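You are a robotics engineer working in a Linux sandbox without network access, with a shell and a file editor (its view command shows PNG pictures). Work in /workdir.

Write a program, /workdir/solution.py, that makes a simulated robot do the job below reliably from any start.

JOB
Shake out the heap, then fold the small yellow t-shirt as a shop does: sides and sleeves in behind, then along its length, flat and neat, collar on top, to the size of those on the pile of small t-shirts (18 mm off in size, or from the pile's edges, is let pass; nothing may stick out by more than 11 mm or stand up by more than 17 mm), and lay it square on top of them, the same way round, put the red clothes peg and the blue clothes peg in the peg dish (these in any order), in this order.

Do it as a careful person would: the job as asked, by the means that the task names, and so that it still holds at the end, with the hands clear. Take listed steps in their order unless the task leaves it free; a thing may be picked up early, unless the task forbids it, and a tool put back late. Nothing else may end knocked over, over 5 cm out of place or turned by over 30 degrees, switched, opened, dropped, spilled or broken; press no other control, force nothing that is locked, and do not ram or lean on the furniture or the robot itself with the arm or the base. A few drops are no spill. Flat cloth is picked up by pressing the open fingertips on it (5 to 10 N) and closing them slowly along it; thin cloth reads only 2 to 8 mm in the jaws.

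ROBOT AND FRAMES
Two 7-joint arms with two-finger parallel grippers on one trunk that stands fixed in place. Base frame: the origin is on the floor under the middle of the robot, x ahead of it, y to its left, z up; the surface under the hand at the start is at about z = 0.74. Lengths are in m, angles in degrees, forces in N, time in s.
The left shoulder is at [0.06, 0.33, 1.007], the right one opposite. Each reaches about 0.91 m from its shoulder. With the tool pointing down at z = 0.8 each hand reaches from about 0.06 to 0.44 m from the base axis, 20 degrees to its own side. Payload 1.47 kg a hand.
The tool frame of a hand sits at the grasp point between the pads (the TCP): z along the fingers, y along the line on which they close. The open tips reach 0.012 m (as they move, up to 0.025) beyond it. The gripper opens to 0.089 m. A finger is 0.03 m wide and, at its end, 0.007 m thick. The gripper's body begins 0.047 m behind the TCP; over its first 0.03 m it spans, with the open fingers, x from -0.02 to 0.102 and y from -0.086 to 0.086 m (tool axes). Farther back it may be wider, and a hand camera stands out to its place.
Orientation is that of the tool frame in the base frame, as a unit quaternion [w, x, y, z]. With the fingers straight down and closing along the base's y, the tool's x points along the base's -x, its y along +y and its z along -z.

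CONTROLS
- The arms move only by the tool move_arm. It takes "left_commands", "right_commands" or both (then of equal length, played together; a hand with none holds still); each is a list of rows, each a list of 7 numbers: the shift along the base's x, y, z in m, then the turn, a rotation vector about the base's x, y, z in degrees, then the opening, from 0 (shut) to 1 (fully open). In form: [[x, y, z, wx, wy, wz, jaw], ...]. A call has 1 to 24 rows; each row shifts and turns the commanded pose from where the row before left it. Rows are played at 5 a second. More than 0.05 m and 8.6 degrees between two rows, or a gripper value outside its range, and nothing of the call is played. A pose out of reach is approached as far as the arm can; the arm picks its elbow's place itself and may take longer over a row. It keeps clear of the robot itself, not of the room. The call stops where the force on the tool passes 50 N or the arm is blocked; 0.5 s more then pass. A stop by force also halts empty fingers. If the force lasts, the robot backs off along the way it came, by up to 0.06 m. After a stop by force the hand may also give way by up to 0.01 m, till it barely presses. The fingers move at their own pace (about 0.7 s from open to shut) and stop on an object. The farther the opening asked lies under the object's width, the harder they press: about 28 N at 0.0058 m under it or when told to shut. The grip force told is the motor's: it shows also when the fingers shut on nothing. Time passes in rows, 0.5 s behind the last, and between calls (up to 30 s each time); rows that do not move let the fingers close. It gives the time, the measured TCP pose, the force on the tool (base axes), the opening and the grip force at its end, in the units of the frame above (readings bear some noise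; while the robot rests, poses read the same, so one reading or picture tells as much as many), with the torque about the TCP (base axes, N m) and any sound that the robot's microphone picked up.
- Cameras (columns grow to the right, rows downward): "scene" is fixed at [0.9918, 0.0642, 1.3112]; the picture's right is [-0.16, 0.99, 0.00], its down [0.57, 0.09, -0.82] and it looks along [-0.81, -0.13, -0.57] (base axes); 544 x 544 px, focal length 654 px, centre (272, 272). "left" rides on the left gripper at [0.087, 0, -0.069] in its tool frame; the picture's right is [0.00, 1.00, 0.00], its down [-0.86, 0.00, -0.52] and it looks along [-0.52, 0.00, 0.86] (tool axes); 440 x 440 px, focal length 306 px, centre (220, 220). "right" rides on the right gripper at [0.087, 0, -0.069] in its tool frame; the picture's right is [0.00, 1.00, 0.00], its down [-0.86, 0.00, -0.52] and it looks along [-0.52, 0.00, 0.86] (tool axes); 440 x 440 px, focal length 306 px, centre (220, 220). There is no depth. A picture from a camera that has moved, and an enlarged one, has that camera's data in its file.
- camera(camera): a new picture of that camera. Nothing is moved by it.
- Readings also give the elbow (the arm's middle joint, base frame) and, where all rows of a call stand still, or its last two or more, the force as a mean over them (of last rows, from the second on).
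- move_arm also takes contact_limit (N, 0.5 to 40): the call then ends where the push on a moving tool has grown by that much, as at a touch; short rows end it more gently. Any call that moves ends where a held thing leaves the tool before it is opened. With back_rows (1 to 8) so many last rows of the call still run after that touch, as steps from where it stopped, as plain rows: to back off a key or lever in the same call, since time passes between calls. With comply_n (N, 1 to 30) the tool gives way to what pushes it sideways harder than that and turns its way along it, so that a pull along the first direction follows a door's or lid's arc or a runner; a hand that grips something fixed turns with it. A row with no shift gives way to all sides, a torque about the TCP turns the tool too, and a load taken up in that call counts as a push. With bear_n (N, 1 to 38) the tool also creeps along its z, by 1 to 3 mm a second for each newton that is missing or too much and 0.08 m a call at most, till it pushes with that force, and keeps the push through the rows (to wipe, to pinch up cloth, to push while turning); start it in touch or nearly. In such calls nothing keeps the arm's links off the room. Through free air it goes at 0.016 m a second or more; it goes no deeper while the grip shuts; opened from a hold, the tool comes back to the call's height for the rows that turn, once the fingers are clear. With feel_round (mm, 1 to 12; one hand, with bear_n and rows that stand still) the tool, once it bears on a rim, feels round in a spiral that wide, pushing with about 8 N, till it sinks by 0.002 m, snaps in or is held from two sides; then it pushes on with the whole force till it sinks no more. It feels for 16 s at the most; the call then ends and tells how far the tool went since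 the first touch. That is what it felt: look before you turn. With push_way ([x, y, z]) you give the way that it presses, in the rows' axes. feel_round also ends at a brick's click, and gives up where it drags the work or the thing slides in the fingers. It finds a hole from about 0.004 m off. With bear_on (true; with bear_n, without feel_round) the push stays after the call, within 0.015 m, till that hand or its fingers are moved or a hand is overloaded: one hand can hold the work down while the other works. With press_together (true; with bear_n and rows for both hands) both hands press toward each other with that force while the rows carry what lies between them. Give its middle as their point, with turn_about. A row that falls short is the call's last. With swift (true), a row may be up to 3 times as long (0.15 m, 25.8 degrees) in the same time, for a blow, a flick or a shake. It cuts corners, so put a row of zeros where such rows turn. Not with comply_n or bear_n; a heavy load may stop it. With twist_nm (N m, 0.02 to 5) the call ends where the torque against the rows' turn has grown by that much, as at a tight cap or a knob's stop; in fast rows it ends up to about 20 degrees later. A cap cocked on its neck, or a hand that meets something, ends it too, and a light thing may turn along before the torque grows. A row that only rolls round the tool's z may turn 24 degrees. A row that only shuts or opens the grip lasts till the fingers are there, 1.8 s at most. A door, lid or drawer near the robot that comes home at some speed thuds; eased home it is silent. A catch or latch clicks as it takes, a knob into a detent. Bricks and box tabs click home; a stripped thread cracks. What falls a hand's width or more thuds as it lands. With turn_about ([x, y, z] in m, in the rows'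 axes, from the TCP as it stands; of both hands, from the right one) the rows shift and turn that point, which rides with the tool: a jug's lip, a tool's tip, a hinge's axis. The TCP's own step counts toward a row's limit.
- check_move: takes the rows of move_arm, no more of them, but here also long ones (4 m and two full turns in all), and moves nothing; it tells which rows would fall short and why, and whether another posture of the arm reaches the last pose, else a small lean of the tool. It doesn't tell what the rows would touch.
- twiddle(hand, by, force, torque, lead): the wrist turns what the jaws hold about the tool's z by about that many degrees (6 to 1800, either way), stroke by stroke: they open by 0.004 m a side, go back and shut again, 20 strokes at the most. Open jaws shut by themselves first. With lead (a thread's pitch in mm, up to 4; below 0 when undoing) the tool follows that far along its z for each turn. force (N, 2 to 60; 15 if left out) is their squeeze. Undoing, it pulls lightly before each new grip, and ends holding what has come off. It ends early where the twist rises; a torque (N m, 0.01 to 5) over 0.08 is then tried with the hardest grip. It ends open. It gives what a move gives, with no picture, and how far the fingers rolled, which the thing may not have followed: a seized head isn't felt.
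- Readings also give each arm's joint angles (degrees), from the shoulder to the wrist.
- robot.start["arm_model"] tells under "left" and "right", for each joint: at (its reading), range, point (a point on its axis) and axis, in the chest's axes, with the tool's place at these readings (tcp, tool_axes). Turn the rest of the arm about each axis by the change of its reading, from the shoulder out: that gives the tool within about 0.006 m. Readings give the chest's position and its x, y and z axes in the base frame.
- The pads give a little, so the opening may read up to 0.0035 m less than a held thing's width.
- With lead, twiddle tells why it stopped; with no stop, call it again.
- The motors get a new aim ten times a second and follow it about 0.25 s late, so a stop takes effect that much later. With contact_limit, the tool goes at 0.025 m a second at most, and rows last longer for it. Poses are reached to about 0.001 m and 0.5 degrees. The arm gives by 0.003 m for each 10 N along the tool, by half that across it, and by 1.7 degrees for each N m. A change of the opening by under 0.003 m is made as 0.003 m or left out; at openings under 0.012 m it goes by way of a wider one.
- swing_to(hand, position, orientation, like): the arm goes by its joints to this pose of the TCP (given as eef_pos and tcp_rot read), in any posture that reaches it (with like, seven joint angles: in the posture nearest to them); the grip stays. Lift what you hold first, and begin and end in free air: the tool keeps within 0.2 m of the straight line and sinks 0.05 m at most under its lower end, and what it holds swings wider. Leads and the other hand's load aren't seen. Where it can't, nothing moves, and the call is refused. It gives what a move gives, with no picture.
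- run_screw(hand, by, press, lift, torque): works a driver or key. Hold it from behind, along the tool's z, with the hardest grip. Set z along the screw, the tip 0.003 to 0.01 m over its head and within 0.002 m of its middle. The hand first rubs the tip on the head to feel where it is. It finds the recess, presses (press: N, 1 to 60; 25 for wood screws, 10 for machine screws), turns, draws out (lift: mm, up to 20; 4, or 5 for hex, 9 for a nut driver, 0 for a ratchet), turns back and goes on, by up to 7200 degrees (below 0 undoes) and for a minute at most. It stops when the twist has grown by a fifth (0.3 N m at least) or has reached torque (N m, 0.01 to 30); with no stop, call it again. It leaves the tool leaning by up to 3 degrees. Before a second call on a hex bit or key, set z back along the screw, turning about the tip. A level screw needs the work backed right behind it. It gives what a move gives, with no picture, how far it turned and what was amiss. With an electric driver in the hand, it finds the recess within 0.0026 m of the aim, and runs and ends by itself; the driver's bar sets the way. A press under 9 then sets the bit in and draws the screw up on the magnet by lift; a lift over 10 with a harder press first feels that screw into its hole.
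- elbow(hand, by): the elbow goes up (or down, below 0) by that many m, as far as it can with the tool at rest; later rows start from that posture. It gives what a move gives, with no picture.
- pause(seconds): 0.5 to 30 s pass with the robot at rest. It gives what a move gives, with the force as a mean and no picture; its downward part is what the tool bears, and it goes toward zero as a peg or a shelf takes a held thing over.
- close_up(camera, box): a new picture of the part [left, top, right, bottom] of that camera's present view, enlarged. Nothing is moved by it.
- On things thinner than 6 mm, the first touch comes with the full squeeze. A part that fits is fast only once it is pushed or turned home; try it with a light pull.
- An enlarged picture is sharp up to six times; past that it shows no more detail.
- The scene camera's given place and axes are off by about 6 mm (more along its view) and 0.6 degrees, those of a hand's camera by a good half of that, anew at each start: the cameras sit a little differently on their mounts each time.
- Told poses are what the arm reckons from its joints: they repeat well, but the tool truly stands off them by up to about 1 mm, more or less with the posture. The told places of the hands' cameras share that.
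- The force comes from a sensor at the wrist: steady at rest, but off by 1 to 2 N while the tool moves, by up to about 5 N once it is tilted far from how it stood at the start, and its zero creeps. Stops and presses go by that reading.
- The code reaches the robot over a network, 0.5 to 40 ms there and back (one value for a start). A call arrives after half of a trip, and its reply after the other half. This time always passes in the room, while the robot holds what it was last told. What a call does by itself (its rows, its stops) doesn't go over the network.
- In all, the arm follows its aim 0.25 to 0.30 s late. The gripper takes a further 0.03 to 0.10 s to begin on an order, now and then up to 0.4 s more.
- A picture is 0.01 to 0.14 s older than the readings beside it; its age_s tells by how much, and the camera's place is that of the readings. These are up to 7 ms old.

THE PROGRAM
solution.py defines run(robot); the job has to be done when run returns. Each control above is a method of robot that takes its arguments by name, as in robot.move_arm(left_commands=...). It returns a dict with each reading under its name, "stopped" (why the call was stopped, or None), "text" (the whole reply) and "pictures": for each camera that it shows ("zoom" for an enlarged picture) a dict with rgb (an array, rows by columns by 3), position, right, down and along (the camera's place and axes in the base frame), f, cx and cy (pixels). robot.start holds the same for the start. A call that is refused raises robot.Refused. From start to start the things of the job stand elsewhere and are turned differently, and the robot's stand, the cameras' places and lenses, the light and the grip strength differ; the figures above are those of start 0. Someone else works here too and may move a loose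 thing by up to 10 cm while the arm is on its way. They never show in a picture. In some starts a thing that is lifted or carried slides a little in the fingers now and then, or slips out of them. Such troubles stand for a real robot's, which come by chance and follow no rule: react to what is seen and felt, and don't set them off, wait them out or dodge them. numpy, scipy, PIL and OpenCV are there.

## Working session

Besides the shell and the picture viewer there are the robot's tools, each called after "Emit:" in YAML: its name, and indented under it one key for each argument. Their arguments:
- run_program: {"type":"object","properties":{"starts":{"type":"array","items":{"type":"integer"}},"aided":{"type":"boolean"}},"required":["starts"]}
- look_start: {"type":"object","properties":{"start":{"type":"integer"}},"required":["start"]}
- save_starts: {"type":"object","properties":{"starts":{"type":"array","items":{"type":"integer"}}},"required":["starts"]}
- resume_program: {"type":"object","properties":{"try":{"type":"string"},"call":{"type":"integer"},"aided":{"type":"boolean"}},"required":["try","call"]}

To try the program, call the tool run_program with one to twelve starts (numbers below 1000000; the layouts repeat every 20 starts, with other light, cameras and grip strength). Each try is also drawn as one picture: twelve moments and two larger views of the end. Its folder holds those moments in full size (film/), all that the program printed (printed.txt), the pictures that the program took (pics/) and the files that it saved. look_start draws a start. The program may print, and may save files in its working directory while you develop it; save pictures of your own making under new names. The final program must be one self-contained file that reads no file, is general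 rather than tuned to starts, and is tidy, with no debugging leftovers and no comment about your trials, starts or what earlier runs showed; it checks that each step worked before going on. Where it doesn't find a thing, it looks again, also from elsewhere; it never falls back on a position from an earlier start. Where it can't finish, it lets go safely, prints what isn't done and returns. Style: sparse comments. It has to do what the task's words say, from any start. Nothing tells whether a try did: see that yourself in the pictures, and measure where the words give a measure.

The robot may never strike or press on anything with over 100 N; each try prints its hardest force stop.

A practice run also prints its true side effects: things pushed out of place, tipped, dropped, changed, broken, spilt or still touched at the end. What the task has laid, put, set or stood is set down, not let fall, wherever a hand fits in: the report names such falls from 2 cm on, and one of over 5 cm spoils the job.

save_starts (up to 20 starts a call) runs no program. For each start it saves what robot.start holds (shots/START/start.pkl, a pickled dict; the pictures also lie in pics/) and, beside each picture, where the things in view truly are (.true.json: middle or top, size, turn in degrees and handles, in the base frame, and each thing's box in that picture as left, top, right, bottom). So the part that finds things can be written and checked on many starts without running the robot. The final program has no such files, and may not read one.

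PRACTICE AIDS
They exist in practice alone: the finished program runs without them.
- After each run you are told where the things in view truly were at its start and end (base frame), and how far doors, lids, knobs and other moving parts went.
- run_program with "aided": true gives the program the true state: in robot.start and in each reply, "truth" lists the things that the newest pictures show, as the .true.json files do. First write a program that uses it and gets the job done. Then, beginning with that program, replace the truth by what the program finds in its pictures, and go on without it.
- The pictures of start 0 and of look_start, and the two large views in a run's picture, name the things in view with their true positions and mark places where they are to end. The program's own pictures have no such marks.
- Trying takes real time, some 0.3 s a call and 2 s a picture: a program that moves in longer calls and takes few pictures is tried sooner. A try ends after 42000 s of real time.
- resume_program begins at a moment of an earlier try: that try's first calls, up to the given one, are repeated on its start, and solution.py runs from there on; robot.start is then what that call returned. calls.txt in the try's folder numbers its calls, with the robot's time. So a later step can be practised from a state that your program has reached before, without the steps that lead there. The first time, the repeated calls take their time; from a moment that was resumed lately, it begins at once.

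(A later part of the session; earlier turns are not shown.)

View /workdir/runs/022_start402/film.png

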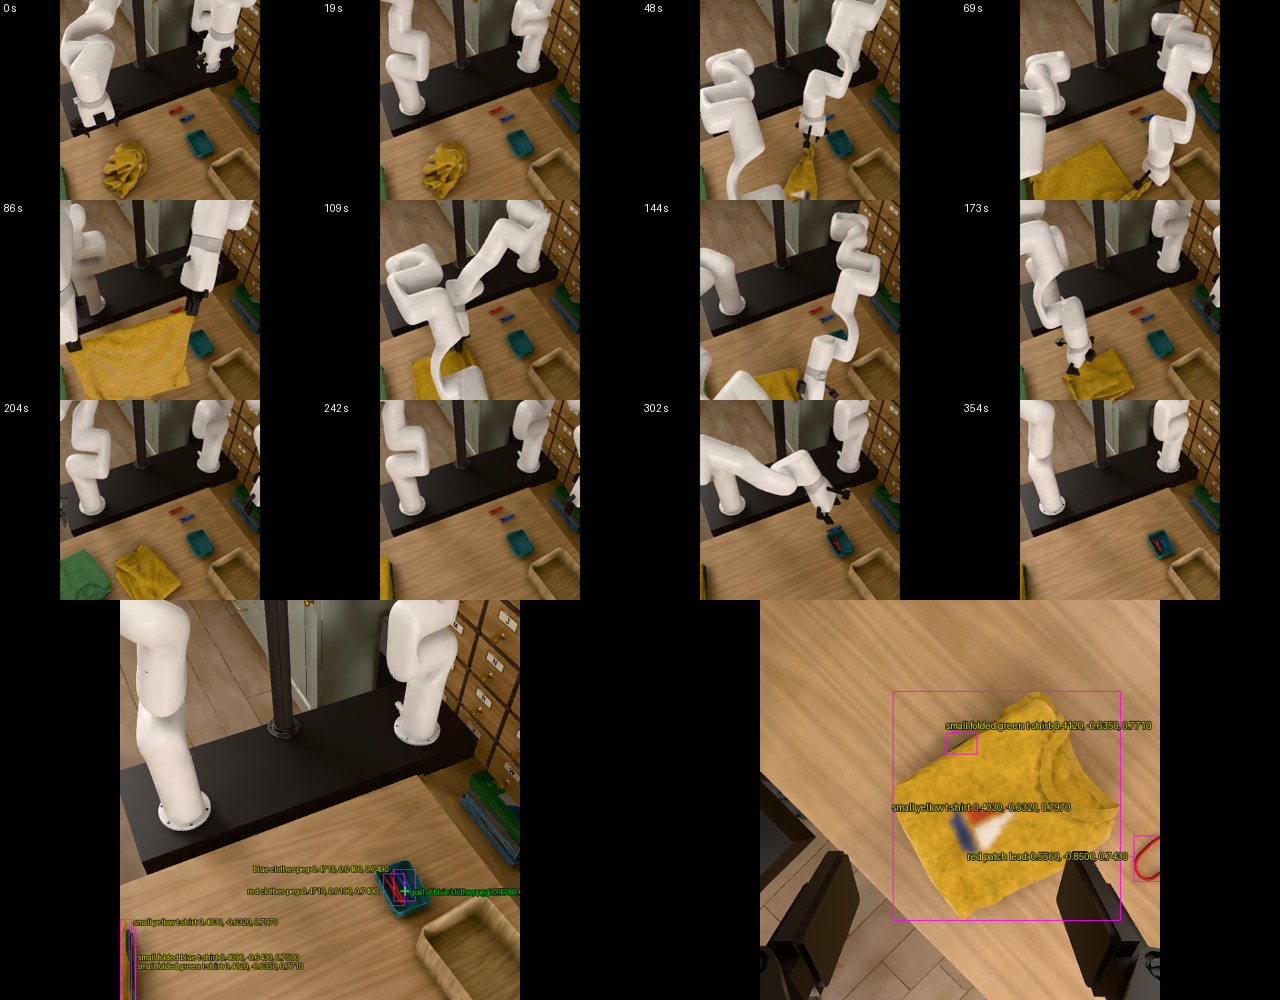

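```bash
cd /workdir; cat > w/sf.py <<'EOF'
import sys,re,glob,numpy as np
np.set_printoptions(precision=3,suppress=True,linewidth=200)
for d in sorted(glob.glob('runs/%s_*'%sys.argv[1])):
    L=open(d+'/log.txt').read().split('\n')
    print('==',d)
    on=False
    for l in L:
        if l.startswith('flat'): last=l
        if l.startswith('side') and not on: on=True; print(last[:150])
        if not on: continue
        if l.startswith(('side','  fold','strip','  back','packet')) or (l.startswith('  stand') and not l.endswith('0.0 0 0')): print(l[:200])
        if l.startswith('#') and ('fold_side' in l or 'fold_length' in l) and ('carry' in l):
            print('     ',l.split(' ')[0],re.findall(r'([lr]):(\[[^\]]*\]) F\[[^\]]*\] w([0-9.]+)',l))
        if l.startswith('     >') and 'row 1' not in l: print(l[:140])
        if l.startswith('packet'): break
EOF
python3 w/sf.py 022 | cut -c1-200 | head -150
```

```text
== runs/022_start400
flat [ 0.377 -0.244] 9.3153 area 0.1684 len 0.4758 half 0.1753 askew 0.0062 sleeves 0.2103
side 1 [ 0.377 -0.244] 9.3153 excess 0.0782 0.1043
side 1 [ 0.376 -0.243] 8.231 excess 0.0805 0.1111
  stand right [0.726 0.003] 0.007 0 0
  fold left 0.0143 0.1675 0.0064 0.0371
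  fold right 0.3771 0.1875 0.0064 0.0569
      #64 [('l', '[ 0.369 -0.203  0.775]', '0.0035'), ('r', '[ 0.737 -0.133  0.78 ]', '0.0032')]
     > left hand out of reach, approached as far as the arm can: row 5 (row 5: the arm would meet the other arm; short by 0.032 m and 0.0 de
side 1 [ 0.361 -0.233] 8.1387 excess 0.0033 0.0085
side -1 [ 0.362 -0.236] 10.1275 excess 0.0808 0.123
  fold left 0.0314 0.1601 0.0 0.0548
  fold right 0.3925 0.2135 0.0 0.0351
      #71 [('l', '[ 0.39  -0.275  0.777]', '0.004'), ('r', '[ 0.752 -0.203  0.781]', '0.0035')]
side -1 [ 0.357 -0.238] 6.9333 excess -0.0124 -0.0046
strip [ 0.356 -0.23 ] 5.997 0.4839 [0.164 0.169 0.177 0.184 0.186 0.188 0.191 0.194 0.199 0.201 0.201 0.2   0.199 0.2   0.198 0.198 0.198 0.201 0.198 0.2  ]
  back 0.11 0.2523
      #78 [('l', '[ 0.722 -0.113  0.784]', '0.0045'), ('r', '[ 0.739 -0.26   0.79 ]', '0.006')]
strip [ 0.529 -0.217] 5.3613 0.2701 [-2.    -2.    -2.    -2.    -2.    -2.    -2.    -2.     0.209  0.205  0.202  0.203  0.202  0.202  0.203  0.202  0.202  0.199  0.162  0.167]
packet [ 0.656 -0.207] 5.6079 0.2605 0.1963
== runs/022_start401
flat [ 0.374 -0.265] -4.6406 area 0.1714 len 0.4687 half 0.1775 askew 0.0014 sleeves 0.2193
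side 1 [ 0.374 -0.265] -4.6406 excess 0.0848 0.1286
  fold left 0.0167 0.1686 0.0133 0.0422
  fold right 0.3768 0.2167 0.0053 0.0258
      #72 [('l', '[ 0.378 -0.219  0.773]', '0.0026'), ('r', '[ 0.747 -0.269  0.78 ]', '0.0043')]
side 1 [ 0.363 -0.246] -6.6216 excess 0.0022 0.0033
side -1 [ 0.363 -0.246] -6.1315 excess 0.0822 0.1221
  fold left 0.0329 0.1636 0.0 0.0505
  fold right 0.3861 0.1987 0.0 0.0489
      #79 [('l', '[ 0.381 -0.288  0.776]', '0.0036'), ('r', '[ 0.741 -0.336  0.779]', '0.004')]
side -1 [ 0.354 -0.256] -7.4167 excess -0.0106 0.0011
strip [ 0.355 -0.246] -8.6806 0.4795 [0.164 0.17  0.174 0.178 0.183 0.188 0.188 0.19  0.19  0.192 0.192 0.196 0.198 0.196 0.196 0.198 0.201 0.203 0.206 0.208]
  back 0.16 0.2511
      #86 [('l', '[ 0.678 -0.217  0.783]', '0.004'), ('r', '[ 0.668 -0.365  0.788]', '0.004')]
strip [ 0.466 -0.268] -9.979 0.2565 [-2.    -2.    -2.    -2.     0.04   0.193  0.196  0.197  0.199  0.205  0.205  0.206  0.21   0.209  0.206  0.163  0.167  0.105 -2.    -2.   ]
packet [ 0.59  -0.289] -10.7152 0.2507 0.1982
== runs/022_start402
flat [ 0.379 -0.267] -9.1186 area 0.167 len 0.4668 half 0.177 askew 0.0026 sleeves 0.2042
side 1 [ 0.379 -0.267] -9.1186 excess 0.0814 0.1149
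  fold left 0.0111 0.1598 0.0113 0.0456
  fold right 0.3784 0.1992 0.0113 0.0462
      #61 [('l', '[ 0.381 -0.219  0.774]', '0.0039'), ('r', '[ 0.754 -0.282  0.78 ]', '0.0039')]
side 1 [ 0.374 -0.248] -10.8772 excess 0.0007 0.0077
side -1 [ 0.373 -0.252] -8.9402 excess 0.0804 0.1148
  fold left 0.0291 0.1609 0.0 0.05
  fold right 0.3961 0.1917 0.0 0.0531
      #68 [('l', '[ 0.385 -0.293  0.775]', '0.0037'), ('r', '[ 0.754 -0.365  0.78 ]', '0.0044')]
side -1 [ 0.364 -0.259] -10.6155 excess -0.0124 -0.0026
strip [ 0.365 -0.249] -11.8156 0.4761 [0.161 0.165 0.171 0.176 0.18  0.183 0.187 0.187 0.191 0.192 0.194 0.194 0.193 0.195 0.192 0.195 0.194 0.198 0.198 0.2  ]
  back 0.16 0.2479
      #75 [('l', '[ 0.682 -0.235  0.78 ]', '0.0037'), ('r', '[ 0.67  -0.384  0.787]', '0.0037')]
     > the left forearm leant on something, up to 23 N
     > stopped in row 7 (left hand): the arm was blocked (forearm on something outside); the commanded pose is now the measured one
     > the left forearm leant on something, up to 52 N
     > stopped in row 3 (left hand): the arm was blocked (forearm on something outside); the commanded pose is now the measured one
     > the left forearm leant on something, up to 12 N
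     > the left forearm leant on something, up to 13 N
strip [ 0.473 -0.273] -12.268 0.2542 [-2.    -2.    -2.    -2.     0.161  0.199  0.196  0.194  0.194  0.196  0.197  0.197  0.201  0.198  0.198  0.156  0.152  0.131 -2.    -2.   ]
packet [ 0.595 -0.299] -12.2086 0.2472 0.1909
== runs/022_start403
flat [ 0.366 -0.269] -0.7487 area 0.1688 len 0.472 half 0.175 askew -0.0103 sleeves 0.207
side 1 [ 0.366 -0.269] -0.7487 excess 0.0829 0.127
  fold left 0.0227 0.1661 0.0193 0.0499
  fold right 0.3831 0.2121 0.0155 0.0397
      #58 [('l', '[ 0.373 -0.215  0.775]', '0.0029'), ('r', '[ 0.745 -0.234  0.781]', '0.0045')]
side 1 [ 0.36  -0.245] -2.4767 excess 0.0046 0.0063
side -1 [ 0.36  -0.243] -2.1828 excess 0.0827 0.1123
  fold left 0.0201 0.1622 0.0 0.0504
  fold right 0.4061 0.1936 0.0 0.0537
      #65 [('l', '[ 0.368 -0.281  0.774]', '0.0035'), ('r', '[ 0.761 -0.312  0.779]', '0.0045')]
side -1 [ 0.352 -0.25 ] -3.3725 excess 0.0037 0.0028
strip [ 0.352 -0.252] -3.06 0.489 [0.191 0.193 0.195 0.198 0.199 0.201 0.203 0.203 0.205 0.205 0.207 0.207 0.207 0.207 0.202 0.203 0.202 0.203 0.205 0.206]
  back 0.16 0.2589
      #72 [('l', '[ 0.686 -0.192  0.784]', '0.0038'), ('r', '[ 0.692 -0.339  0.788]', '0.0038')]
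strip [ 0.471 -0.266] -5.4212 0.2588 [-2.    -2.    -2.    -2.    -2.     0.202  0.209  0.208  0.212  0.212  0.212  0.212  0.213  0.213  0.213  0.193  0.182  0.18   0.    -2.   ]
packet [ 0.596 -0.278] -3.001 0.2535 0.2042
== runs/022_start405
flat [ 0.416 -0.257] 1.8658 area 0.1717 len 0.4727 half 0.1777 askew -0.0012 sleeves 0.214
side 1 [ 0.416 -0.257] 1.8658 excess 0.081 0.118
  fold left 0.017 0.1643 0.0327 0.0646
  fold right 0.3873 0.1965 0.0327 0.0725
      #78 [('l', '[ 0.415 -0.19   0.773]', '0.0016'), ('r', '[ 0.792 -0.174  0.78 ]', '0.0039')]
side 1 [ 0.411 -0.231] 3.1793 excess 0.0137 0.0042
side -1 [ 0.41  -0.213] 0.5457 excess 0.1012 0.1226
  fold left 0.0274 0.1883 0.0 0.0242
  fold right 0.3942 0.205 0.0 0.0415
      #85 [('l', '[ 0.427 -0.225  0.773]', '0.0032'), ('r', '[ 0.798 -0.25   0.78 ]', '0.0048')]
side -1 [ 0.4   -0.222] -0.6879 excess -0.0046 -0.0084
strip [ 0.4   -0.222] 0.2595 0.4884 [0.176 0.182 0.184 0.188 0.188 0.188 0.19  0.19  0.192 0.194 0.194 0.192 0.192 0.192 0.192 0.192 0.188 0.186 0.192 0.196]
  back 0.16 0.2606
      #92 [('l', '[ 0.739 -0.141  0.783]', '0.0032'), ('r', '[ 0.747 -0.291  0.788]', '0.0037')]
strip [ 0.524 -0.227] 0.0048 0.268 [-2.    -2.    -2.    -2.    -2.     0.188  0.198  0.196  0.194  0.194  0.196  0.2    0.204  0.206  0.206  0.166  0.164  0.168  0.158 -2.   ]
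packet [ 0.655 -0.227] -0.4742 0.2617 0.1905
== runs/022_start407
flat [ 0.364 -0.262] -1.3958 area 0.1801 len 0.4903 half 0.1802 askew 0.0056 sleeves 0.2099
side 1 [ 0.364 -0.262] -1.3958 excess 0.0809 0.1024
  fold left 0.0232 0.1651 0.0102 0.0452
  fold right 0.4076 0.19 0.0102 0.0609
      #57 [('l', '[ 0.371 -0.213  0.773]', '0.0027'), ('r', '[ 0.768 -0.211  0.781]', '0.0041')]
side 1 [ 0.363 -0.242] -2.7868 excess 0.0047 0.0115
side -1 [ 0.363 -0.241] -1.0892 excess 0.0861 0.1409
  fold left 0.0197 0.1716 0.0 0.0443
  fold right 0.3919 0.2291 0.0 0.021
      #64 [('l', '[ 0.371 -0.274  0.775]', '0.0036'), ('r', '[ 0.754 -0.269  0.781]', '0.0041')]
     > left hand out of reach, approached as far as the arm can: row 6 (row 6: joint 6, 7 at its end (1 is at the shoulder); short by 0.041 
side -1 [ 0.358 -0.249] -2.5605 excess -0.0128 -0.0044
strip [ 0.358 -0.242] -2.9367 0.4902 [0.172 0.178 0.178 0.184 0.186 0.186 0.19  0.193 0.194 0.196 0.196 0.196 0.2   0.194 0.198 0.197 0.194 0.194 0.194 0.202]
  back 0.16 0.257
      #74 [('l', '[ 0.689 -0.18   0.784]', '0.0036'), ('r', '[ 0.704 -0.328  0.788]', '0.0041')]
strip [ 0.479 -0.26 ] -5.0914 0.267 [-2.    -2.    -2.    -2.    -2.     0.194  0.201  0.2    0.201  0.2    0.2    0.202  0.206  0.205  0.203  0.18   0.163  0.164  0.08  -2.   ]
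packet [ 0.607 -0.272] -4.7665 0.2612 0.1957
== runs/022_start408
flat [ 0.377 -0.252] -0.5866 area 0.1698 len 0.4738 half 0.1771 askew 0.0084 sleeves 0.2139
side 1 [ 0.377 -0.252] -0.5866 excess 0.085 0.1061
  fold left 0.0221 0.165 0.0068 0.04
  fold right 0.3728 0.1959 0.0068 0.0485
      #56 [('l', '[ 0.384 -0.208  0.773]', '0.0029'), ('r', '[ 0.746 -0.208  0.78 ]', '0.0047')]
side 1 [ 0.372 -0.242] -2.119 excess 0.0056 0.0063
side -1 [ 0.372 -0.238] -1.7818 excess 0.0837 0.132
  fold left 0.0204 0.1685 0.0 0.0456
  fold right 0.3692 0.218 0.0 0.0294
      #63 [('l', '[ 0.382 -0.272  0.775]', '0.0029'), ('r', '[ 0.742 -0.279  0.78 ]', '0.004')]
     > left hand out of reach, approached as far as the arm can: row 6 (row 6: joint 6, 7 at its end (1 is at the shoulder); short by 0.039 
side -1 [ 0.357 -0.251] -1.7304 excess 0.003 0.0025
strip [ 0.357 -0.251] -1.8001 0.4907 [0.184 0.188 0.192 0.194 0.2   0.2   0.204 0.204 0.206 0.208 0.208 0.208 0.206 0.204 0.202 0.198 0.2   0.206 0.204 0.208]
  back 0.16 0.2594
      #72 [('l', '[ 0.687 -0.185  0.785]', '0.004'), ('r', '[ 0.702 -0.332  0.788]', '0.0036')]
strip [ 0.48  -0.265] -2.1314 0.2583 [-2.    -2.    -2.    -2.    -2.     0.202  0.21   0.208  0.21   0.212  0.208  0.212  0.214  0.212  0.216  0.184  0.178  0.178  0.122 -2.   ]
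packet [ 0.604 -0.272] -2.5824 0.2513 0.2042
== runs/022_start410
flat [ 0.378 -0.24 ] 1.8958 area 0.1705 len 0.4701 half 0.1781 askew 0.0036 sleeves 0.2134
side 1 [ 0.378 -0.24 ] 1.8958 excess 0.0839 0.1078
  fold left 0.0149 0.1592 0.0 0.0387
  fold right 0.3735 0.1975 0.0 0.04
      #77 [('l', '[ 0.375 -0.198  0.774]', '0.0028'), ('r', '[ 0.746 -0.189  0.78 ]', '0.0043')]
side 1 [ 0.366 -0.224] 0.006 excess 0.0014 -0.0042
side -1 [ 0.366 -0.223] -1.0912 excess 0.0828 0.1165
  fold left 0.0404 0.1659 0.0 0.049
  fold right 0.394 0.1937 0.0 0.0546
      #84 [('l', '[ 0.395 -0.26   0.775]', '0.0037'), ('r', '[ 0.758 -0.285  0.78 ]', '0.004')]
     > left hand out of reach, approached as far as the arm can: row 6 (row 6: joint 6, 7 at its end (1 is at the shoulder); short by 0.033 
side -1 [ 0.355 -0.236] -1.174 excess -0.0134 -0.0002
strip [ 0.355 -0.225] -2.5282 0.4876 [0.168 0.17  0.176 0.182 0.184 0.186 0.188 0.188 0.192 0.192 0.194 0.192 0.192 0.192 0.192 0.198 0.198 0.202 0.204 0.208]
  back 0.16 0.2561
      #93 [('l', '[ 0.688 -0.164  0.786]', '0.004'), ('r', '[ 0.682 -0.309  0.788]', '0.0037')]
strip [ 0.475 -0.221] -2.9831 0.2635 [-2.    -2.    -2.    -2.    -2.     0.196  0.193  0.194  0.194  0.198  0.203  0.204  0.206  0.206  0.211  0.192  0.174  0.146  0.074 -2.   ]
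packet [ 0.603 -0.226] -4.0723 0.2576 0.1985
== runs/022_start411
flat [ 0.41  -0.236] 2.0284 area 0.1711 len 0.4785 half 0.1792 askew 0.0026 sleeves 0.2061
```

```bash
cd /workdir; python3 w/sf.py 022 | cut -c1-200 | sed -n 150,240p; grep -n -A3 'fold_side.lay_over' runs/022_start408/log.txt | cut -c1-300 | head -40; cat w/kin.py | head -80; cat w/mock3.py
```

```text
flat [ 0.41  -0.236] 2.0284 area 0.1711 len 0.4785 half 0.1792 askew 0.0026 sleeves 0.2061
side 1 [ 0.41  -0.236] 2.0284 excess 0.0853 0.1016
  stand right [ 0.793 -0.032] 0.0 55 0
  fold left 0.0197 0.1672 0.0096 0.0397
  fold right 0.3892 0.1904 0.0038 0.0509
      #74 [('l', '[ 0.412 -0.193  0.773]', '0.0023'), ('r', '[ 0.791 -0.178  0.778]', '0.0035')]
side 1 [ 0.406 -0.228] 0.1919 excess 0.0065 0.003
side -1 [ 0.406 -0.219] -1.0919 excess 0.0934 0.1109
  fold left 0.0226 0.1796 0.0 0.0338
  fold right 0.3959 0.1911 0.0 0.0566
      #81 [('l', '[ 0.417 -0.241  0.774]', '0.0027'), ('r', '[ 0.796 -0.283  0.779]', '0.0043')]
side -1 [ 0.397 -0.229] -2.3649 excess 0.0073 -0.0019
strip [ 0.397 -0.233] -1.3234 0.4862 [0.194 0.2   0.196 0.198 0.198 0.202 0.204 0.206 0.208 0.208 0.208 0.208 0.206 0.202 0.204 0.194 0.192 0.196 0.196 0.198]
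  back 0.16 0.2559
      #88 [('l', '[ 0.727 -0.162  0.782]', '0.0035'), ('r', '[ 0.733 -0.311  0.788]', '0.0035')]
strip [ 0.514 -0.239] -3.2982 0.2608 [-2.    -2.    -2.    -2.    -2.     0.206  0.21   0.21   0.21   0.206  0.208  0.21   0.212  0.212  0.202  0.184  0.182  0.18   0.052 -2.   ]
packet [ 0.642 -0.249] -5.4729 0.2569 0.2032
== runs/022_start413
flat [ 0.363 -0.284] -15.9024 area 0.1666 len 0.4696 half 0.176 askew -0.0212 sleeves 0.2203
side 1 [ 0.363 -0.284] -15.9024 excess 0.0791 0.159
  fold left -0.0048 0.1498 0.0116 0.0602
  fold right 0.3693 0.2496 0.0116 0.0007
      #59 [('l', '[ 0.36  -0.217  0.774]', '0.0025'), ('r', '[ 0.713 -0.384  0.781]', '0.004')]
side 1 [ 0.36  -0.264] -19.3422 excess 0.009 0.0158
side -1 [ 0.361 -0.26 ] -17.3805 excess 0.0875 0.1196
  fold left 0.0513 0.1626 0.0 0.054
  fold right 0.3651 0.2113 0.0 0.0372
      #66 [('l', '[ 0.388 -0.311  0.774]', '0.0043'), ('r', '[ 0.698 -0.405  0.779]', '0.0025')]
side -1 [ 0.347 -0.268] -16.0817 excess 0.0094 0.0172
strip [ 0.346 -0.269] -17.0225 0.4878 [0.189 0.196 0.198 0.203 0.207 0.21  0.21  0.211 0.213 0.215 0.216 0.219 0.218 0.219 0.22  0.22  0.221 0.222 0.224 0.224]
  back 0.16 0.2553
      #73 [('l', '[ 0.233 -0.162  0.803]', '0.0032'), ('r', '[ 0.221 -0.302  0.802]', '0.004')]
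     > right hand out of reach, approached as far as the arm can: row 4 (row 4: joint 2, 4 at its end (1 is at the shoulder); short by 0.007
      #74 [('l', '[ 0.682 -0.289  0.781]', '0.0032'), ('r', '[ 0.636 -0.432  0.788]', '0.004')]
     > left hand out of reach, approached as far as the arm can: row 3 (row 3: the arm is stretched; short by 0.008 m and 0.0 degrees)
strip [ 0.45 -0.31] -13.2996 0.2774 [-2.    -2.    -2.    -2.     0.09   0.222  0.223  0.223  0.224  0.225  0.229  0.23   0.23   0.235  0.237  0.195  0.17   0.082  0.033 -2.   ]
packet [ 0.579 -0.346] -18.9894 0.2662 0.2246
== runs/022_start414
flat [ 0.371 -0.232] -9.7666 area 0.1674 len 0.4562 half 0.1786 askew 0.019 sleeves 0.2015
side 1 [ 0.371 -0.232] -9.7666 excess 0.0799 0.1546
  fold left 0.0139 0.1692 0.0 0.0292
  fold right 0.3407 0.2447 0.0 -0.0079
      #59 [('l', '[ 0.374 -0.199  0.774]', '0.0024'), ('r', '[ 0.701 -0.298  0.78 ]', '0.0037')]
side 1 [ 0.352 -0.217] -11.0628 excess 0.0007 0.0089
side -1 [ 0.351 -0.222] -8.6477 excess 0.0819 0.118
  fold left 0.0197 0.158 0.0 0.0565
  fold right 0.3866 0.205 0.0 0.0436
      #66 [('l', '[ 0.353 -0.267  0.775]', '0.0048'), ('r', '[ 0.727 -0.324  0.781]', '0.0027')]
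     > left hand out of reach, approached as far as the arm can: row 7 (row 7: joint 6, 7 at its end (1 is at the shoulder); short by 0.023 
     > left hand out of reach, approached as far as the arm can: row 2 (row 2: joint 6, 7 at its end (1 is at the shoulder); short by 0.016 
side -1 [ 0.343 -0.217] -10.7116 excess 0.0121 0.0127
strip [ 0.342 -0.221] -10.9844 0.4895 [0.192 0.198 0.2   0.205 0.209 0.211 0.213 0.214 0.216 0.218 0.219 0.219 0.218 0.217 0.214 0.216 0.217 0.216 0.218 0.218]
  back 0.16 0.2582
      #75 [('l', '[ 0.229 -0.128  0.802]', '0.0041'), ('r', '[ 0.212 -0.268  0.801]', '0.0037')]
     > right hand out of reach, approached as far as the arm can: row 4 (row 4: joint 2, 4 at its end (1 is at the shoulder); short by 0.011
      #76 [('l', '[ 0.679 -0.207  0.782]', '0.0037'), ('r', '[ 0.665 -0.354  0.788]', '0.0037')]
strip [ 0.466 -0.243] -7.418 0.2825 [-2.    -2.    -2.    -2.    -2.     0.151  0.223  0.224  0.223  0.224  0.226  0.225  0.221  0.223  0.22   0.189  0.191  0.186  0.174  0.098]
packet [ 0.602 -0.261] -9.1076 0.275 0.2167
== runs/022_start417
flat [ 0.382 -0.231] 1.8627 area 0.1691 len 0.456 half 0.1791 askew 0.0244 sleeves 0.2089
side 1 [ 0.382 -0.231] 1.8627 excess 0.0801 0.0931
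  fold left 0.0086 0.1623 0.0 0.0371
  fold right 0.3846 0.1824 0.0 0.0574
      #89 [('l', '[ 0.373 -0.191  0.774]', '0.0027'), ('r', '[ 0.759 -0.162  0.779]', '0.0037')]
side 1 [ 0.374 -0.22 ] -0.9395 excess 0.0063 0.0196
side -1 [ 0.374 -0.221] 2.066 excess 0.0861 0.1403
  fold left -0.0011 0.166 0.0 0.049
  fold right 0.3778 0.2296 0.0 0.0199
      #96 [('l', '[ 0.363 -0.258  0.775]', '0.0027'), ('r', '[ 0.752 -0.227  0.781]', '0.0048')]
side -1 [ 0.357 -0.231] 1.0547 excess -0.001 -0.0032
strip [ 0.356 -0.232] 1.5438 0.4914 [0.18  0.186 0.192 0.196 0.196 0.198 0.2   0.202 0.204 0.206 0.206 0.206 0.202 0.204 0.202 0.2   0.202 0.202 0.202 0.204]
  back 0.16 0.2585
      #103 [('l', '[ 0.678 -0.147  0.789]', '0.0065'), ('r', '[ 0.708 -0.292  0.79 ]', '0.0031')]
strip [ 0.476 -0.22 ] -0.5891 0.2718 [-2.    -2.    -2.    -2.    -2.     0.202  0.202  0.202  0.202  0.202  0.202  0.202  0.202  0.2    0.204  0.174  0.182  0.192  0.16  -2.   ]
packet [ 0.606 -0.222] 0.1842 0.2639 0.1999
91:#56 [97.1s/2958] do_shirt.fold_side.lay_over.carry l:[ 0.384 -0.208  0.773] F[0.4 0.1 0.8] w0.0029 J[ 53  39  16 105 -87  42 123] r:[ 0.746 -0.208  0.78 ] F[0.5 0.6 0.2] w0.0047 J[ 20  51 -14  76  16  45 -10]
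92:#57 [99.5s/3048] do_shirt.fold_side.lay_over.release l:[ 0.384 -0.239  0.844] F[ 0.4 -0.1  0.7] w0.0266 J[ 52  35  20 100 -77  46 111] r:[ 0.746 -0.239  0.85 ] F[ 0.1  0.9 -0.1] w0.0266 J[ 18  44 -15  76  14  52 -12]
93-#58 [101.3s/3055] do_shirt.fold_side.home.park.travel l:[0.559 0.188 1.044] F[ 0.  -0.5  0. ] w0.0886 J[ 3  8 13 95 -2 77 17] r:[ 0.421 -0.282  1.26 ] F[ 0.5  0.1 -0.6] w0.0889 J[ 27 -40  -8 115 -16  73  20]
94-#59 look right do_shirt.fold_side.home.look
95-   truth {'centre': [0.626, -0.274, 0.747], 'corners': [[0.821, -0.161, 0.751], [0.377, -0.15, 0.751], [0.373, -0.413, 0.751], [0.761, -0.464, 0.754]], 'top_z': 0.778, 'own_corners': [[0.374, -0.412, 0.742], [0.399, -0.225, 0.754], [0.718, -0.213, 0.756], [0.723, -0.449, 0.741]], 'lies_open': 0.7
--
105:#63 [111.8s/3460] do_shirt.fold_side.lay_over.carry l:[ 0.382 -0.272  0.775] F[ 0.3 -0.4  3.2] w0.0029 J[ 95  58 -51  99 -64 -26  98] r:[ 0.742 -0.279  0.78 ] F[ 0.1  0.3 -0.4] w0.004 J[ 18  59 -24  62  23  64  -4]
106:#64 [114.1s/3583] do_shirt.fold_side.lay_over.release l:[ 0.381 -0.241  0.844] F[0.8 0.2 0.8] w0.0266 J[ 97  46 -54 105 -78 -25 104] r:[ 0.743 -0.249  0.85 ] F[ 0.4  0.7 -0.5] w0.0266 J[ 20  55 -25  57  22  73   0]
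107-#65 [117.7s/3597] do_shirt.fold_side.home.park.travel l:[0.546 0.158 1.028] F[0.  0.  0.2] w0.0889 J[  39   50  -60   48 -136  -95  175] r:[ 0.422 -0.28   1.26 ] F[ 0.1  0.2 -0.3] w0.0886 J[ 42 -42 -15 114 -26  77  28]
108-     > left hand out of reach, approached as far as the arm can: row 6 (row 6: joint 6, 7 at its end (1 is at the shoulder); short by 0.039 m and 5.0 degrees)
109-#66 [118.4s/3600] do_shirt.fold_side.home.park.travel l:[0.546 0.162 1.03 ] F[0.3 0.5 0.1] w0.0889 J[  39   50  -60   48 -136  -95  175]
import numpy as np, pickle
from scipy.spatial.transform import Rotation as Rot
def rod(a,t):
    K=np.array([[0,-a[2],a[1]],[a[2],0,-a[0]],[-a[1],a[0],0]])
    return np.eye(3)+np.sin(t)*K+(1-np.cos(t))*K@K
class Kin:
    def __init__(s,m,chest=(0,0,1.007)):
        s.at=np.radians(m['at']); s.rng=np.radians(m['range']); s.pt=np.array(m['point'])+chest
        s.ax=np.array(m['axis']); s.ax/=np.linalg.norm(s.ax,axis=1)[:,None]
        s.tcp=np.array(m['tcp'])+chest; s.R=np.array(m['tool_axes']).T
    def fk(s,q):
        R=np.eye(3); t=np.zeros(3); P=[];A=[]
        for i in range(7):
            p=R@s.pt[i]+t; a=R@s.ax[i]; P.append(p);A.append(a)
            Q=rod(a,q[i]-s.at[i]); R=Q@R; t=Q@(t-p)+p
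        return R@s.tcp+t,R@s.R,np.array(P),np.array(A)
    def ik(s,p,R,q,n=60):
        q=q.copy()
        for _ in range(n):
            x,M,P,A=s.fk(q)
            e=np.r_[p-x,0.3*Rot.from_matrix(R@M.T).as_rotvec()]
            if np.linalg.norm(e)<5e-4: break
            J=np.vstack([np.cross(A,x-P).T,0.3*A.T])
            d=J.T@np.linalg.solve(J@J.T+0.002*np.eye(6),e)
            q=np.clip(q+d*min(1,0.3/np.abs(d).max()),s.rng[:,0],s.rng[:,1])
        return q,np.linalg.norm(e)
if __name__=='__main__':
    st=pickle.load(open('/workdir/shots/0/start.pkl','rb'))
    np.set_printoptions(precision=3,suppress=True,linewidth=150)
    for h in ('left','right'):
        k=Kin(st['arm_model'][h])
        print(h,k.fk(np.zeros(7)))
    k=Kin(st['arm_model']['right'])
    print(k.fk(np.radians([104.8, -94.5, -55.5, 86.9, -97.5, 124.0, -172.1]))[:2])
    R0=np.diag([-1.,1,-1])
    for z in (0.745,0.9,1.1,1.2,1.3,1.4,1.5):
        row=[]
        for tilt in (0,15,30,45,60,90):
            R=Rot.from_rotvec([0,-np.radians(tilt),0]).as_matrix()@R0
            q=k.at; best=0
            for r in np.arange(0.35,1.0,0.01):
                q,e=k.ik(np.array([0.06+r,-0.33,z]),R,q)
                if e<1e-3: best=r
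            row.append(best)
        print(z,np.array(row))
import sys, os, json, numpy as np, cv2
sys.path.insert(0,'/workdir/w')
from mock import *
from util import project
class Free:
    def __init__(s,k): s.k=k; s.at=k.at; s.p,s.R,s.P,s.A=k.fk(k.at)
    def fk(s,q): return s.p,s.R,s.P,s.A
    def ik(s,p,R,q,n=0): s.p,s.R=p,R; return np.radians([20,0,0,90,0,90,0]),0
class Mock3(Mock):
    def gap(s): return 1 if len(sys.argv)<3 else Mock.gap(s)
    def elbow(s,**k): return s.reply('ELBOW')
    def __init__(s,i):
        Mock.__init__(s,i); s.k={h:Free(k) if len(sys.argv)<3 else k for h,k in s.k.items()}; s.things={}
        for cam in ('scene','left','right'):
            for t in json.load(open(f'/workdir/shots/{i}/pics/000_{cam}.true.json'))['things']:
                if 'centre' in t: s.things[t['name']]=t
        from lay import LAY
        s.things={k:v for k,v in LAY[i].items() if isinstance(v,dict)}; s.edge=LAY[i]['edge']; s.things['small folded green t-shirt']['size']=[0.2,0.223,0.02]
        s.start['truth']=[]; s.heap=np.array(s.things['small yellow t-shirt']['centre'])
        if 'small folded green t-shirt' not in s.things: s.things['small folded green t-shirt']=dict(centre=list(s.heap+[0,-0.35,0]),size=[.215,.244,.021],yaw=-85)
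    def move_arm(s,**k):
        f=sys._getframe(1); names={}
        while f: names[f.f_code.co_name]=f.f_locals; f=f.f_back
        if 'push_pile' in names and 'end' in names['push_pile'] and 'find_pile' not in names:
            L=names['push_pile']; t=s.things['small folded green t-shirt']; t['centre'][:2]=list(L['expected']); t['yaw']=sol.angle(L['self'].pile_axis)+L['spin']*(L['self'].pile is not L['expected'])-90
        if 'put_peg' in names and 'move' not in names and 'goal' in names['put_peg']:
            L=names['put_peg']; s.things[L['colour']+' clothes peg']['centre'][:2]=list(L['goal']); s.things[L['colour']+' clothes peg']['yaw']=sol.angle(L['u'])
        r=Mock.move_arm(s,**k)
        if 'put_peg' in names: r['right_width']=0.016
        return r
    def camera(s,camera):
        r=s.reply(); p,R,_,_=s.k[camera].fk(s.q[camera])
        pic=dict(position=p+R@[0.087,0,-0.069],right=R@[0,1,0],down=R@[-0.855,0,-0.519],along=R@[-0.519,0,0.855],f=306,cx=220,cy=220)
        im=np.zeros((440,440,3),'u1'); im[:]=(120,100,90)
        def poly(P,c):
            uv,z=project(pic,P)
            if (z>0.01).all(): cv2.fillPoly(im,[np.round((uv-0.5)*16).astype('i4')],c,cv2.LINE_AA,4)
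        e=s.edge
        for x in np.arange(e,1.3,0.2):
            for y in np.arange(-1.2,0.8,0.2): poly([[x,y,.74],[x+.21,y,.74],[x+.21,y+.21,.74],[x,y+.21,.74]],(185,140,98))
        for n,c,z in (('small folded green t-shirt',(70,120,85),.781),('peg dish',(20,90,95),.768),('red clothes peg',(170,30,25),.75),('blue clothes peg',(25,60,160),.75)):
            t=s.things.get(n)
            if not t: continue
            a=np.radians(t['yaw']); u=np.array([np.cos(a),np.sin(a)]); v=np.array([-u[1],u[0]])
            poly([[*(t['centre'][:2]+i*u*t['size'][0]/2+j*v*t['size'][1]/2),z] for i,j in ((1,1),(1,-1),(-1,-1),(-1,1))],c)
        if sol.SH['poly'] is None: poly([[*(s.heap[:2]+0.1*np.array([np.cos(t),np.sin(t)])),0.75] for t in np.arange(0,6.28,0.5)],(190,145,25))
        pic['rgb']=im; r['pictures']={camera:pic}; return r
os.makedirs('/tmp/m'+sys.argv[1],exist_ok=True); os.chdir('/tmp/m'+sys.argv[1]); sys.path.insert(0,'/workdir')
import solution as sol
if len(sys.argv)<3: sol.Arms.askew=lambda s,h:0
sol.run(Mock3(int(sys.argv[1])))
```

```bash
cd /workdir; grep -n -i 'scoop\|roll' w/*.py | grep -v 'np.roll' | cut -c1-220 | head -30; ls runs | grep '^01[1-5]' | tr '\n' ' '; d=$(ls -d runs/014_* | head -1); grep -n 'def ' $d/solution.py | tail -30
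```

```text
w/e8.py:20:    def pose(s, p, u, roll):
w/e8.py:21:        R = tilt(angle(u), roll) * facing(angle(u) - 90)
w/e8.py:23:    def scoop(s, e, u, roll=35, w=0.05, deep=0.022):
w/e8.py:24:        a = s.a; r = np.radians(roll); R = tilt(angle(u), roll) * facing(angle(u) - 90)
w/e8.py:33:        s.scoop(e, u); s.look('scene')
w/e8.py:34:        pu = s.pu; P = lambda x, z, roll: s.pose(at(s.pc + x * pu, z), pu, roll)
w/e8.py:44:        s.scoop(e, u)
w/e8.py:45:        Q = lambda x, z, roll: s.pose(at(e + x * u, z), u, roll)
w/e8.py:48:        def P(x, z, roll): p = at(s.pc + x * pu, z); return p, reaching('right', p, tilt(angle(pu), roll) * facing(angle(pu) + 90))
w/e9.py:20:    def scoop(s, e, n, heading, roll=35, w=0.05, deep=0.026):
w/e9.py:21:        a = s.a; r = np.radians(roll); R = tilt(angle(n), roll) * facing(heading)
w/e9.py:39:        s.scoop(e, -v, h); s.look('scene')
w/e9.py:40:        def P(y, z, roll): p = at(e - y * v, z); return p, reaching('right', p, tilt(angle(-v), roll) * facing(h))
w/head.py:98:def pusher(xy, normal, lean, roll):
w/head.py:99:    """The pose in which the fingers touch the pile's edge at xy: tips first if lean is above 0, and shut if rolled."""
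w/head.py:101:    height = 0.003 + 0.015 * sin + 0.0001 * abs(roll)
w/head.py:103:    rot = facing(normal + 180 * (lean <= 0), abs(lean)) * Rot.from_euler('x', roll, degrees=True)
w/head.py:104:    return at(xy - back * way(normal), height) + (0 if roll else 0.012) * rot.apply(UP), rot, 0. if roll else 1.
011_start2 012_start2 013_start2 014_start2 015_start2 108:def disc(r):
113:def opened(mask, r):
117:def closed(mask, r):
121:def blobs(mask, least=0.):
129:    def __init__(self, contour):
136:    def nearest(self, xy):
143:    def __init__(self, pic, z=TABLE + 0.005):
167:    def shirt(self):
178:    def __init__(self, robot):
184:    def rot(self, hand):
187:    def nib(self, hand):
190:    def force(self, hand):
193:    def play(self, rows, **options):
204:    def move(self, paths, step=0.048, **options):
222:    def swing(self, hand, nib, rot):
227:    def carry(self, paths, step=0.048):
232:    def stance(self, hand, xy, heading, least=0):
242:    def pinch(self, targets, width=0.04, base=0., lift=0.03):
261:    def release(self, hands, away=None):
269:    def shake(self, hands, size, times=2):
276:    def __init__(s, robot):
279:    def look(s, cam='right'):
281:    def stereo(s, c, z=0.):
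286:    def box(s, u):
291:    def go(s, stops, step=0.03):
293:    def scoop(s, e, n, heading, roll=35, w=0.05, deep=0.026):
301:    def pull(s, u, gap):
309:    def turn(s, u):
313:        def P(y, z, roll): p = at(e - y * v, z); return p, reaching('right', p, tilt(angle(-v), roll) * facing(h))
321:def run(robot):
```

```bash
cd /workdir; sed -n 15,60p w/e8.py; for r in 012 013 014; do grep -v truth runs/${r}_start2/log.txt 2>/dev/null | grep -i -B1 -A1 scoop | cut -c1-220 | head -24; done; ls runs/013_start2
```

```text
        ma, mb = A.mean(), B.mean()
        a = np.percentile(A[abs(B - mb) < 0.04], [0.5, 99.5]); b = np.percentile(B[abs(A - ma) < 0.04], [0.5, 99.5])
        say('box', a, b, np.diff(a), np.diff(b)); return a, b
    def go(s, stops, step=0.03):
        s.a.move({'right': [(p, reaching('right', p, facing(h))) for p, h in stops]}, step)
    def pose(s, p, u, roll):
        R = tilt(angle(u), roll) * facing(angle(u) - 90)
        return p, reaching('right', p, R)
    def scoop(s, e, u, roll=35, w=0.05, deep=0.022):
        a = s.a; r = np.radians(roll); R = tilt(angle(u), roll) * facing(angle(u) - 90)
        Z = lambda w: (w / 2 + 0.007) * np.sin(r) + 0.001
        N = lambda w, d=deep: at(e + d * u, Z(w))
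        a.move({'right': [(N(w, 0.012) + 0.08 * UP, R, w / FULL)]}, 0.1)
        a.move({'right': [(N(w, 0.012) + 0.02 * UP, R), (N(w, 0.012) + 0.004 * UP, R), (N(w, 0.012), R)]})
        a.move({'right': [(N(w), R)] + [(N(k), R, k / FULL) for k in np.linspace(w, 0.01, 5)[1:]] + [(N(0.01), R, 0.)] * 3})
    def over(s, u):
        a = s.a; v = leftof(u); A, B = s.box(u)
        e = np.array([0.503, -0.214])
        s.scoop(e, u); s.look('scene')
        pu = s.pu; P = lambda x, z, roll: s.pose(at(s.pc + x * pu, z), pu, roll)
        a.move({'right': [s.pose(at(e + 0.022 * u, 0.02), u, 35), s.pose(at([0.585, -0.4], 0.02), u, 35), P(0.165, 0.02, 35)]}, 0.04)
        s.look('left')
        a.move({'right': [P(0.175, 0.08, 30), P(0.15, 0.13, 25), P(0.07, 0.15, 20), P(-0.05, 0.15, 20)]}, 0.035); s.look('left')
        a.move({'right': [P(-0.08, 0.115, 25), P(-0.1, 0.075, 35), P(-0.102, 0.055, 35)]}, 0.025)
        a.move({'right': [(*P(-0.104, 0.058, 35), 0.2), (*P(-0.108, 0.06, 35), 0.45), P(-0.14, 0.075, 35), P(-0.14, 0.16, 30)]})
        s.stereo(s.pc - 0.02 * pu, 0.04)
    def hang(s, u):
        a = s.a; v = leftof(u)
        e = np.array([0.503, -0.214])
        s.scoop(e, u)
        Q = lambda x, z, roll: s.pose(at(e + x * u, z), u, roll)
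        a.move({'right': [Q(0.03, 0.06, 35), Q(0.08, 0.16, 20), Q(0.16, 0.25, 5), Q(0.19, 0.33, 0)]}, 0.04); s.look('scene')
        pu = s.pu; far = s.pc + 0.135 * pu
        def P(x, z, roll): p = at(s.pc + x * pu, z); return p, reaching('right', p, tilt(angle(pu), roll) * facing(angle(pu) + 90))
        a.move({'right': [(at((e + 0.19 * u + far) / 2, 0.33), facing(0)), P(0.135, 0.32, 0)]}, 0.04); s.look('left')
        a.move({'right': [P(0.13, 0.285, 0), P(0.10, 0.255, 5), P(0.03, 0.215, 15), P(-0.05, 0.15, 25), P(-0.095, 0.085, 35), P(-0.102, 0.055, 35)]}, 0.03)
        a.move({'right': [(*P(-0.104, 0.058, 35), 0.2), (*P(-0.108, 0.06, 35), 0.45), P(-0.14, 0.075, 35), P(-0.14, 0.16, 30)]})
        s.stereo(s.pc - 0.02 * pu, 0.04)

def run(robot):
    x = X(robot); a = x.a
    a.move({'left': [(np.array([0.56, 0.08, 0.95]), facing(-85, 75), 1.)]})
    x.blob = View(robot.start['pictures']['right'], 0.76).shirt()
    x.hang(way(3))
    say(TRUTH.get('small folded green t-shirt'))
box [0.488 0.744] [-0.344 -0.133] [0.256] [0.212]
#3 [148.0s/11] over.scoop r:[ 0.502 -0.215  0.86 ] F[-0.3  0.   0.1] w0.0504 J[-64 -11  82 157  -3 -10 111] 
     > stops so far: 1
#4 [150.2s/37] over.scoop r:[ 0.5   -0.214  0.779] F[0.2 0.1 0.4] w0.0504 J[-115  -26  130  156  -16  -28  128] 
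     > stops so far: 1
#5 [157.5s/207] over.scoop r:[ 0.512 -0.214  0.768] F[-0.7  0.1  2.6] w0.008 J[-119  -28  134  152  -18  -28  130] 
     > stops so far: 1
     > stops so far: 1
#3 [148.6s/12] hang.scoop r:[ 0.5   -0.214  0.859] F[ 0.2  0.1 -0.1] w0.0504 J[-63 -11  81 158  -2 -10 111] 
     > stops so far: 1
#4 [150.0s/22] hang.scoop r:[ 0.502 -0.214  0.779] F[-0.1  0.   0.3] w0.0504 J[-115  -26  130  155  -16  -27  128] 
     > stops so far: 1
#5 [157.4s/188] hang.scoop r:[ 0.511 -0.213  0.768] F[0.4 0.  2.6] w0.008 J[-119  -29  133  153  -18  -28  130] 
     > stops so far: 1
box [0.352 0.608] [-0.464 -0.262] [0.255] [0.202]
#12 [160.3s/198] turn.scoop r:[ 0.475 -0.266  0.849] F[-0.1 -0.4  0. ] w0.0504 J[  1  13  24 125 -39  66  50] 
     > stops so far: 1
#13 [161.9s/209] turn.scoop r:[ 0.476 -0.282  0.779] F[0.  0.5 0.1] w0.0504 J[  2  21  20 127 -48  59  57] 
     > stops so far: 1
#14 [164.0s/264] turn.scoop r:[ 0.475 -0.283  0.77 ] F[0.  0.1 4.8] w0.0084 J[  2  22  20 127 -49  58  59] 
     > stops so far: 1
calls.txt
film.png
log.txt
printed.txt
solution.py
```

```bash
cd /workdir; cat w/mock.py; grep -h -B1 'meet the other' runs/02[12]_*/log.txt | grep -v '^--' | cut -c1-300 | head -40
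```

```text
import sys, pickle, json, numpy as np
sys.path.insert(0,'/workdir/w')
from kin import Kin
from scipy.spatial.transform import Rotation as Rot
class Refused(Exception): pass
class Mock:
    Refused=Refused
    def __init__(s,i):
        s.start=pickle.load(open(f'/workdir/shots/{i}/start.pkl','rb'))
        s.start['truth']=json.load(open(f'/workdir/shots/{i}/pics/000_right.true.json'))['things']
        s.k={h:Kin(s.start['arm_model'][h]) for h in ('left','right')}
        s.q={h:s.k[h].at.copy() for h in s.k}; s.t=0; s.w={h:0.089 for h in s.k}
    def reply(s,text=''):
        r=dict(s.start); r['text']=text; r['time_s']=s.t
        for h in s.k:
            p,R,Pt,_=s.k[h].fk(s.q[h])
            r[h+'_eef_pos']=list(p); r[h+'_tcp_rot']=list(np.roll(Rot.from_matrix(R).as_quat(),1))
            r[h+'_joint angles']=list(np.degrees(s.q[h])); r[h+'_elbow']=list(Pt[3]); r[h+'_width']=round(s.w[h],4)
        return r
    def gap(s):
        L={}
        for h in s.k:
            p,R,Pt,_=s.k[h].fk(s.q[h]); z=R[:,2]
            ch=[p-0.05*z,p-0.247*z,Pt[5],Pt[3]]
            L[h]=np.vstack([np.linspace(a,b,8) for a,b in zip(ch,ch[1:])]+[p+R@[0.087,0,-0.069]])
        return np.linalg.norm(L['left'][:,None]-L['right'][None],axis=2).min()
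    def move_arm(s,left_commands=None,right_commands=None,swift=False,**kw):
        text=''
        if left_commands and right_commands: assert len(left_commands)==len(right_commands)
        for h,rows in (('left',left_commands),('right',right_commands)):
            if not rows: continue
            assert 1<=len(rows)<=24; n=len(rows)
            p,R,_,_=s.k[h].fk(s.q[h])
            for i,r in enumerate(rows):
                m=3 if swift else 1
                assert np.linalg.norm(r[:3])<=0.05*m and np.linalg.norm(r[3:6])<=8.6*m and 0<=r[6]<=1,r
                p=p+r[:3]; R=Rot.from_rotvec(r[3:6],degrees=True).as_matrix()@R
                s.q[h],e=s.k[h].ik(p,R,s.q[h]); s.w[h]=max(0.004,r[6]*0.089)
                if e>0.004: text+=f'{h} short row {i} {e:.3f}; '
        s.t+=0.2*n+0.5
        if s.gap()<0.17: text+=f'gap {s.gap():.3f}'
        return s.reply(text)
    def swing_to(s,hand,position,orientation,like=None):
        q,e=s.k[hand].ik(np.array(position),Rot.from_quat(np.roll(orientation,-1)).as_matrix(),np.radians(like),200)
        s.q[hand]=q; s.t+=3
        return s.reply(f'swing err {e:.4f}' if e>0.002 else '')
    def camera(s,camera): return s.reply()
    def close_up(s,camera,box): r=s.reply(); r['pictures']={'zoom':r['pictures'][camera]}; return r
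    def check_move(s,**k): return {'text':'ok'}
    def pause(s,seconds): s.t+=seconds; return s.reply()
if __name__=='__main__':
    import os; os.chdir('/tmp'); sys.path.insert(0,'/workdir')
    import solution
    solution.run(Mock(int(sys.argv[1])))
#131 [238.0s/1643] do_shirt.stack.lay_on_pile.fake_release.release l:[ 0.266 -0.444  0.821] F[ 0.2 -0.1  0. ] w0.0268 J[ 64  61  18  61 -25  30 171] r:[ 0.287 -0.594  0.828] F[ 0.5 -0.1 -0.2] w0.0268 J[-41  -9  -8 153  -2  36  31]
     > left hand out of reach, approached as far as the arm can: row 3 (row 3: the arm would meet the other arm; short by 0.009 m and 0.0 degrees)
#65 [112.4s/3387] do_shirt.fold_side.lay_over.release l:[ 0.374 -0.234  0.813] F[ 0.6  0.1 -1. ] w0.0265 J[ 52  41  25  97 -78  56 119] r:[ 0.741 -0.164  0.85 ] F[ 0.3 -0.1 -0.1] w0.0265 J[ -1  48  22  73 -19  53   3]
     > left hand out of reach, approached as far as the arm can: row 5 (row 5: the arm would meet the other arm; short by 0.032 m and 0.0 degrees)
#121 [224.9s/7297] do_shirt.stack.lay_on_pile.release l:[ 0.276 -0.441  0.83 ] F[ 0.2 -0.2 -0.5] w0.0265 J[ 70  59   8  63 -13  29 167] r:[ 0.295 -0.592  0.847] F[-0.1 -0.1  0.1] w0.0265 J[-47 -11  -1 151   0  40  30]
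     > left hand out of reach, approached as far as the arm can: row 4 (row 4: the arm would meet the other arm; short by 0.02 m and 0.0 degrees)
```

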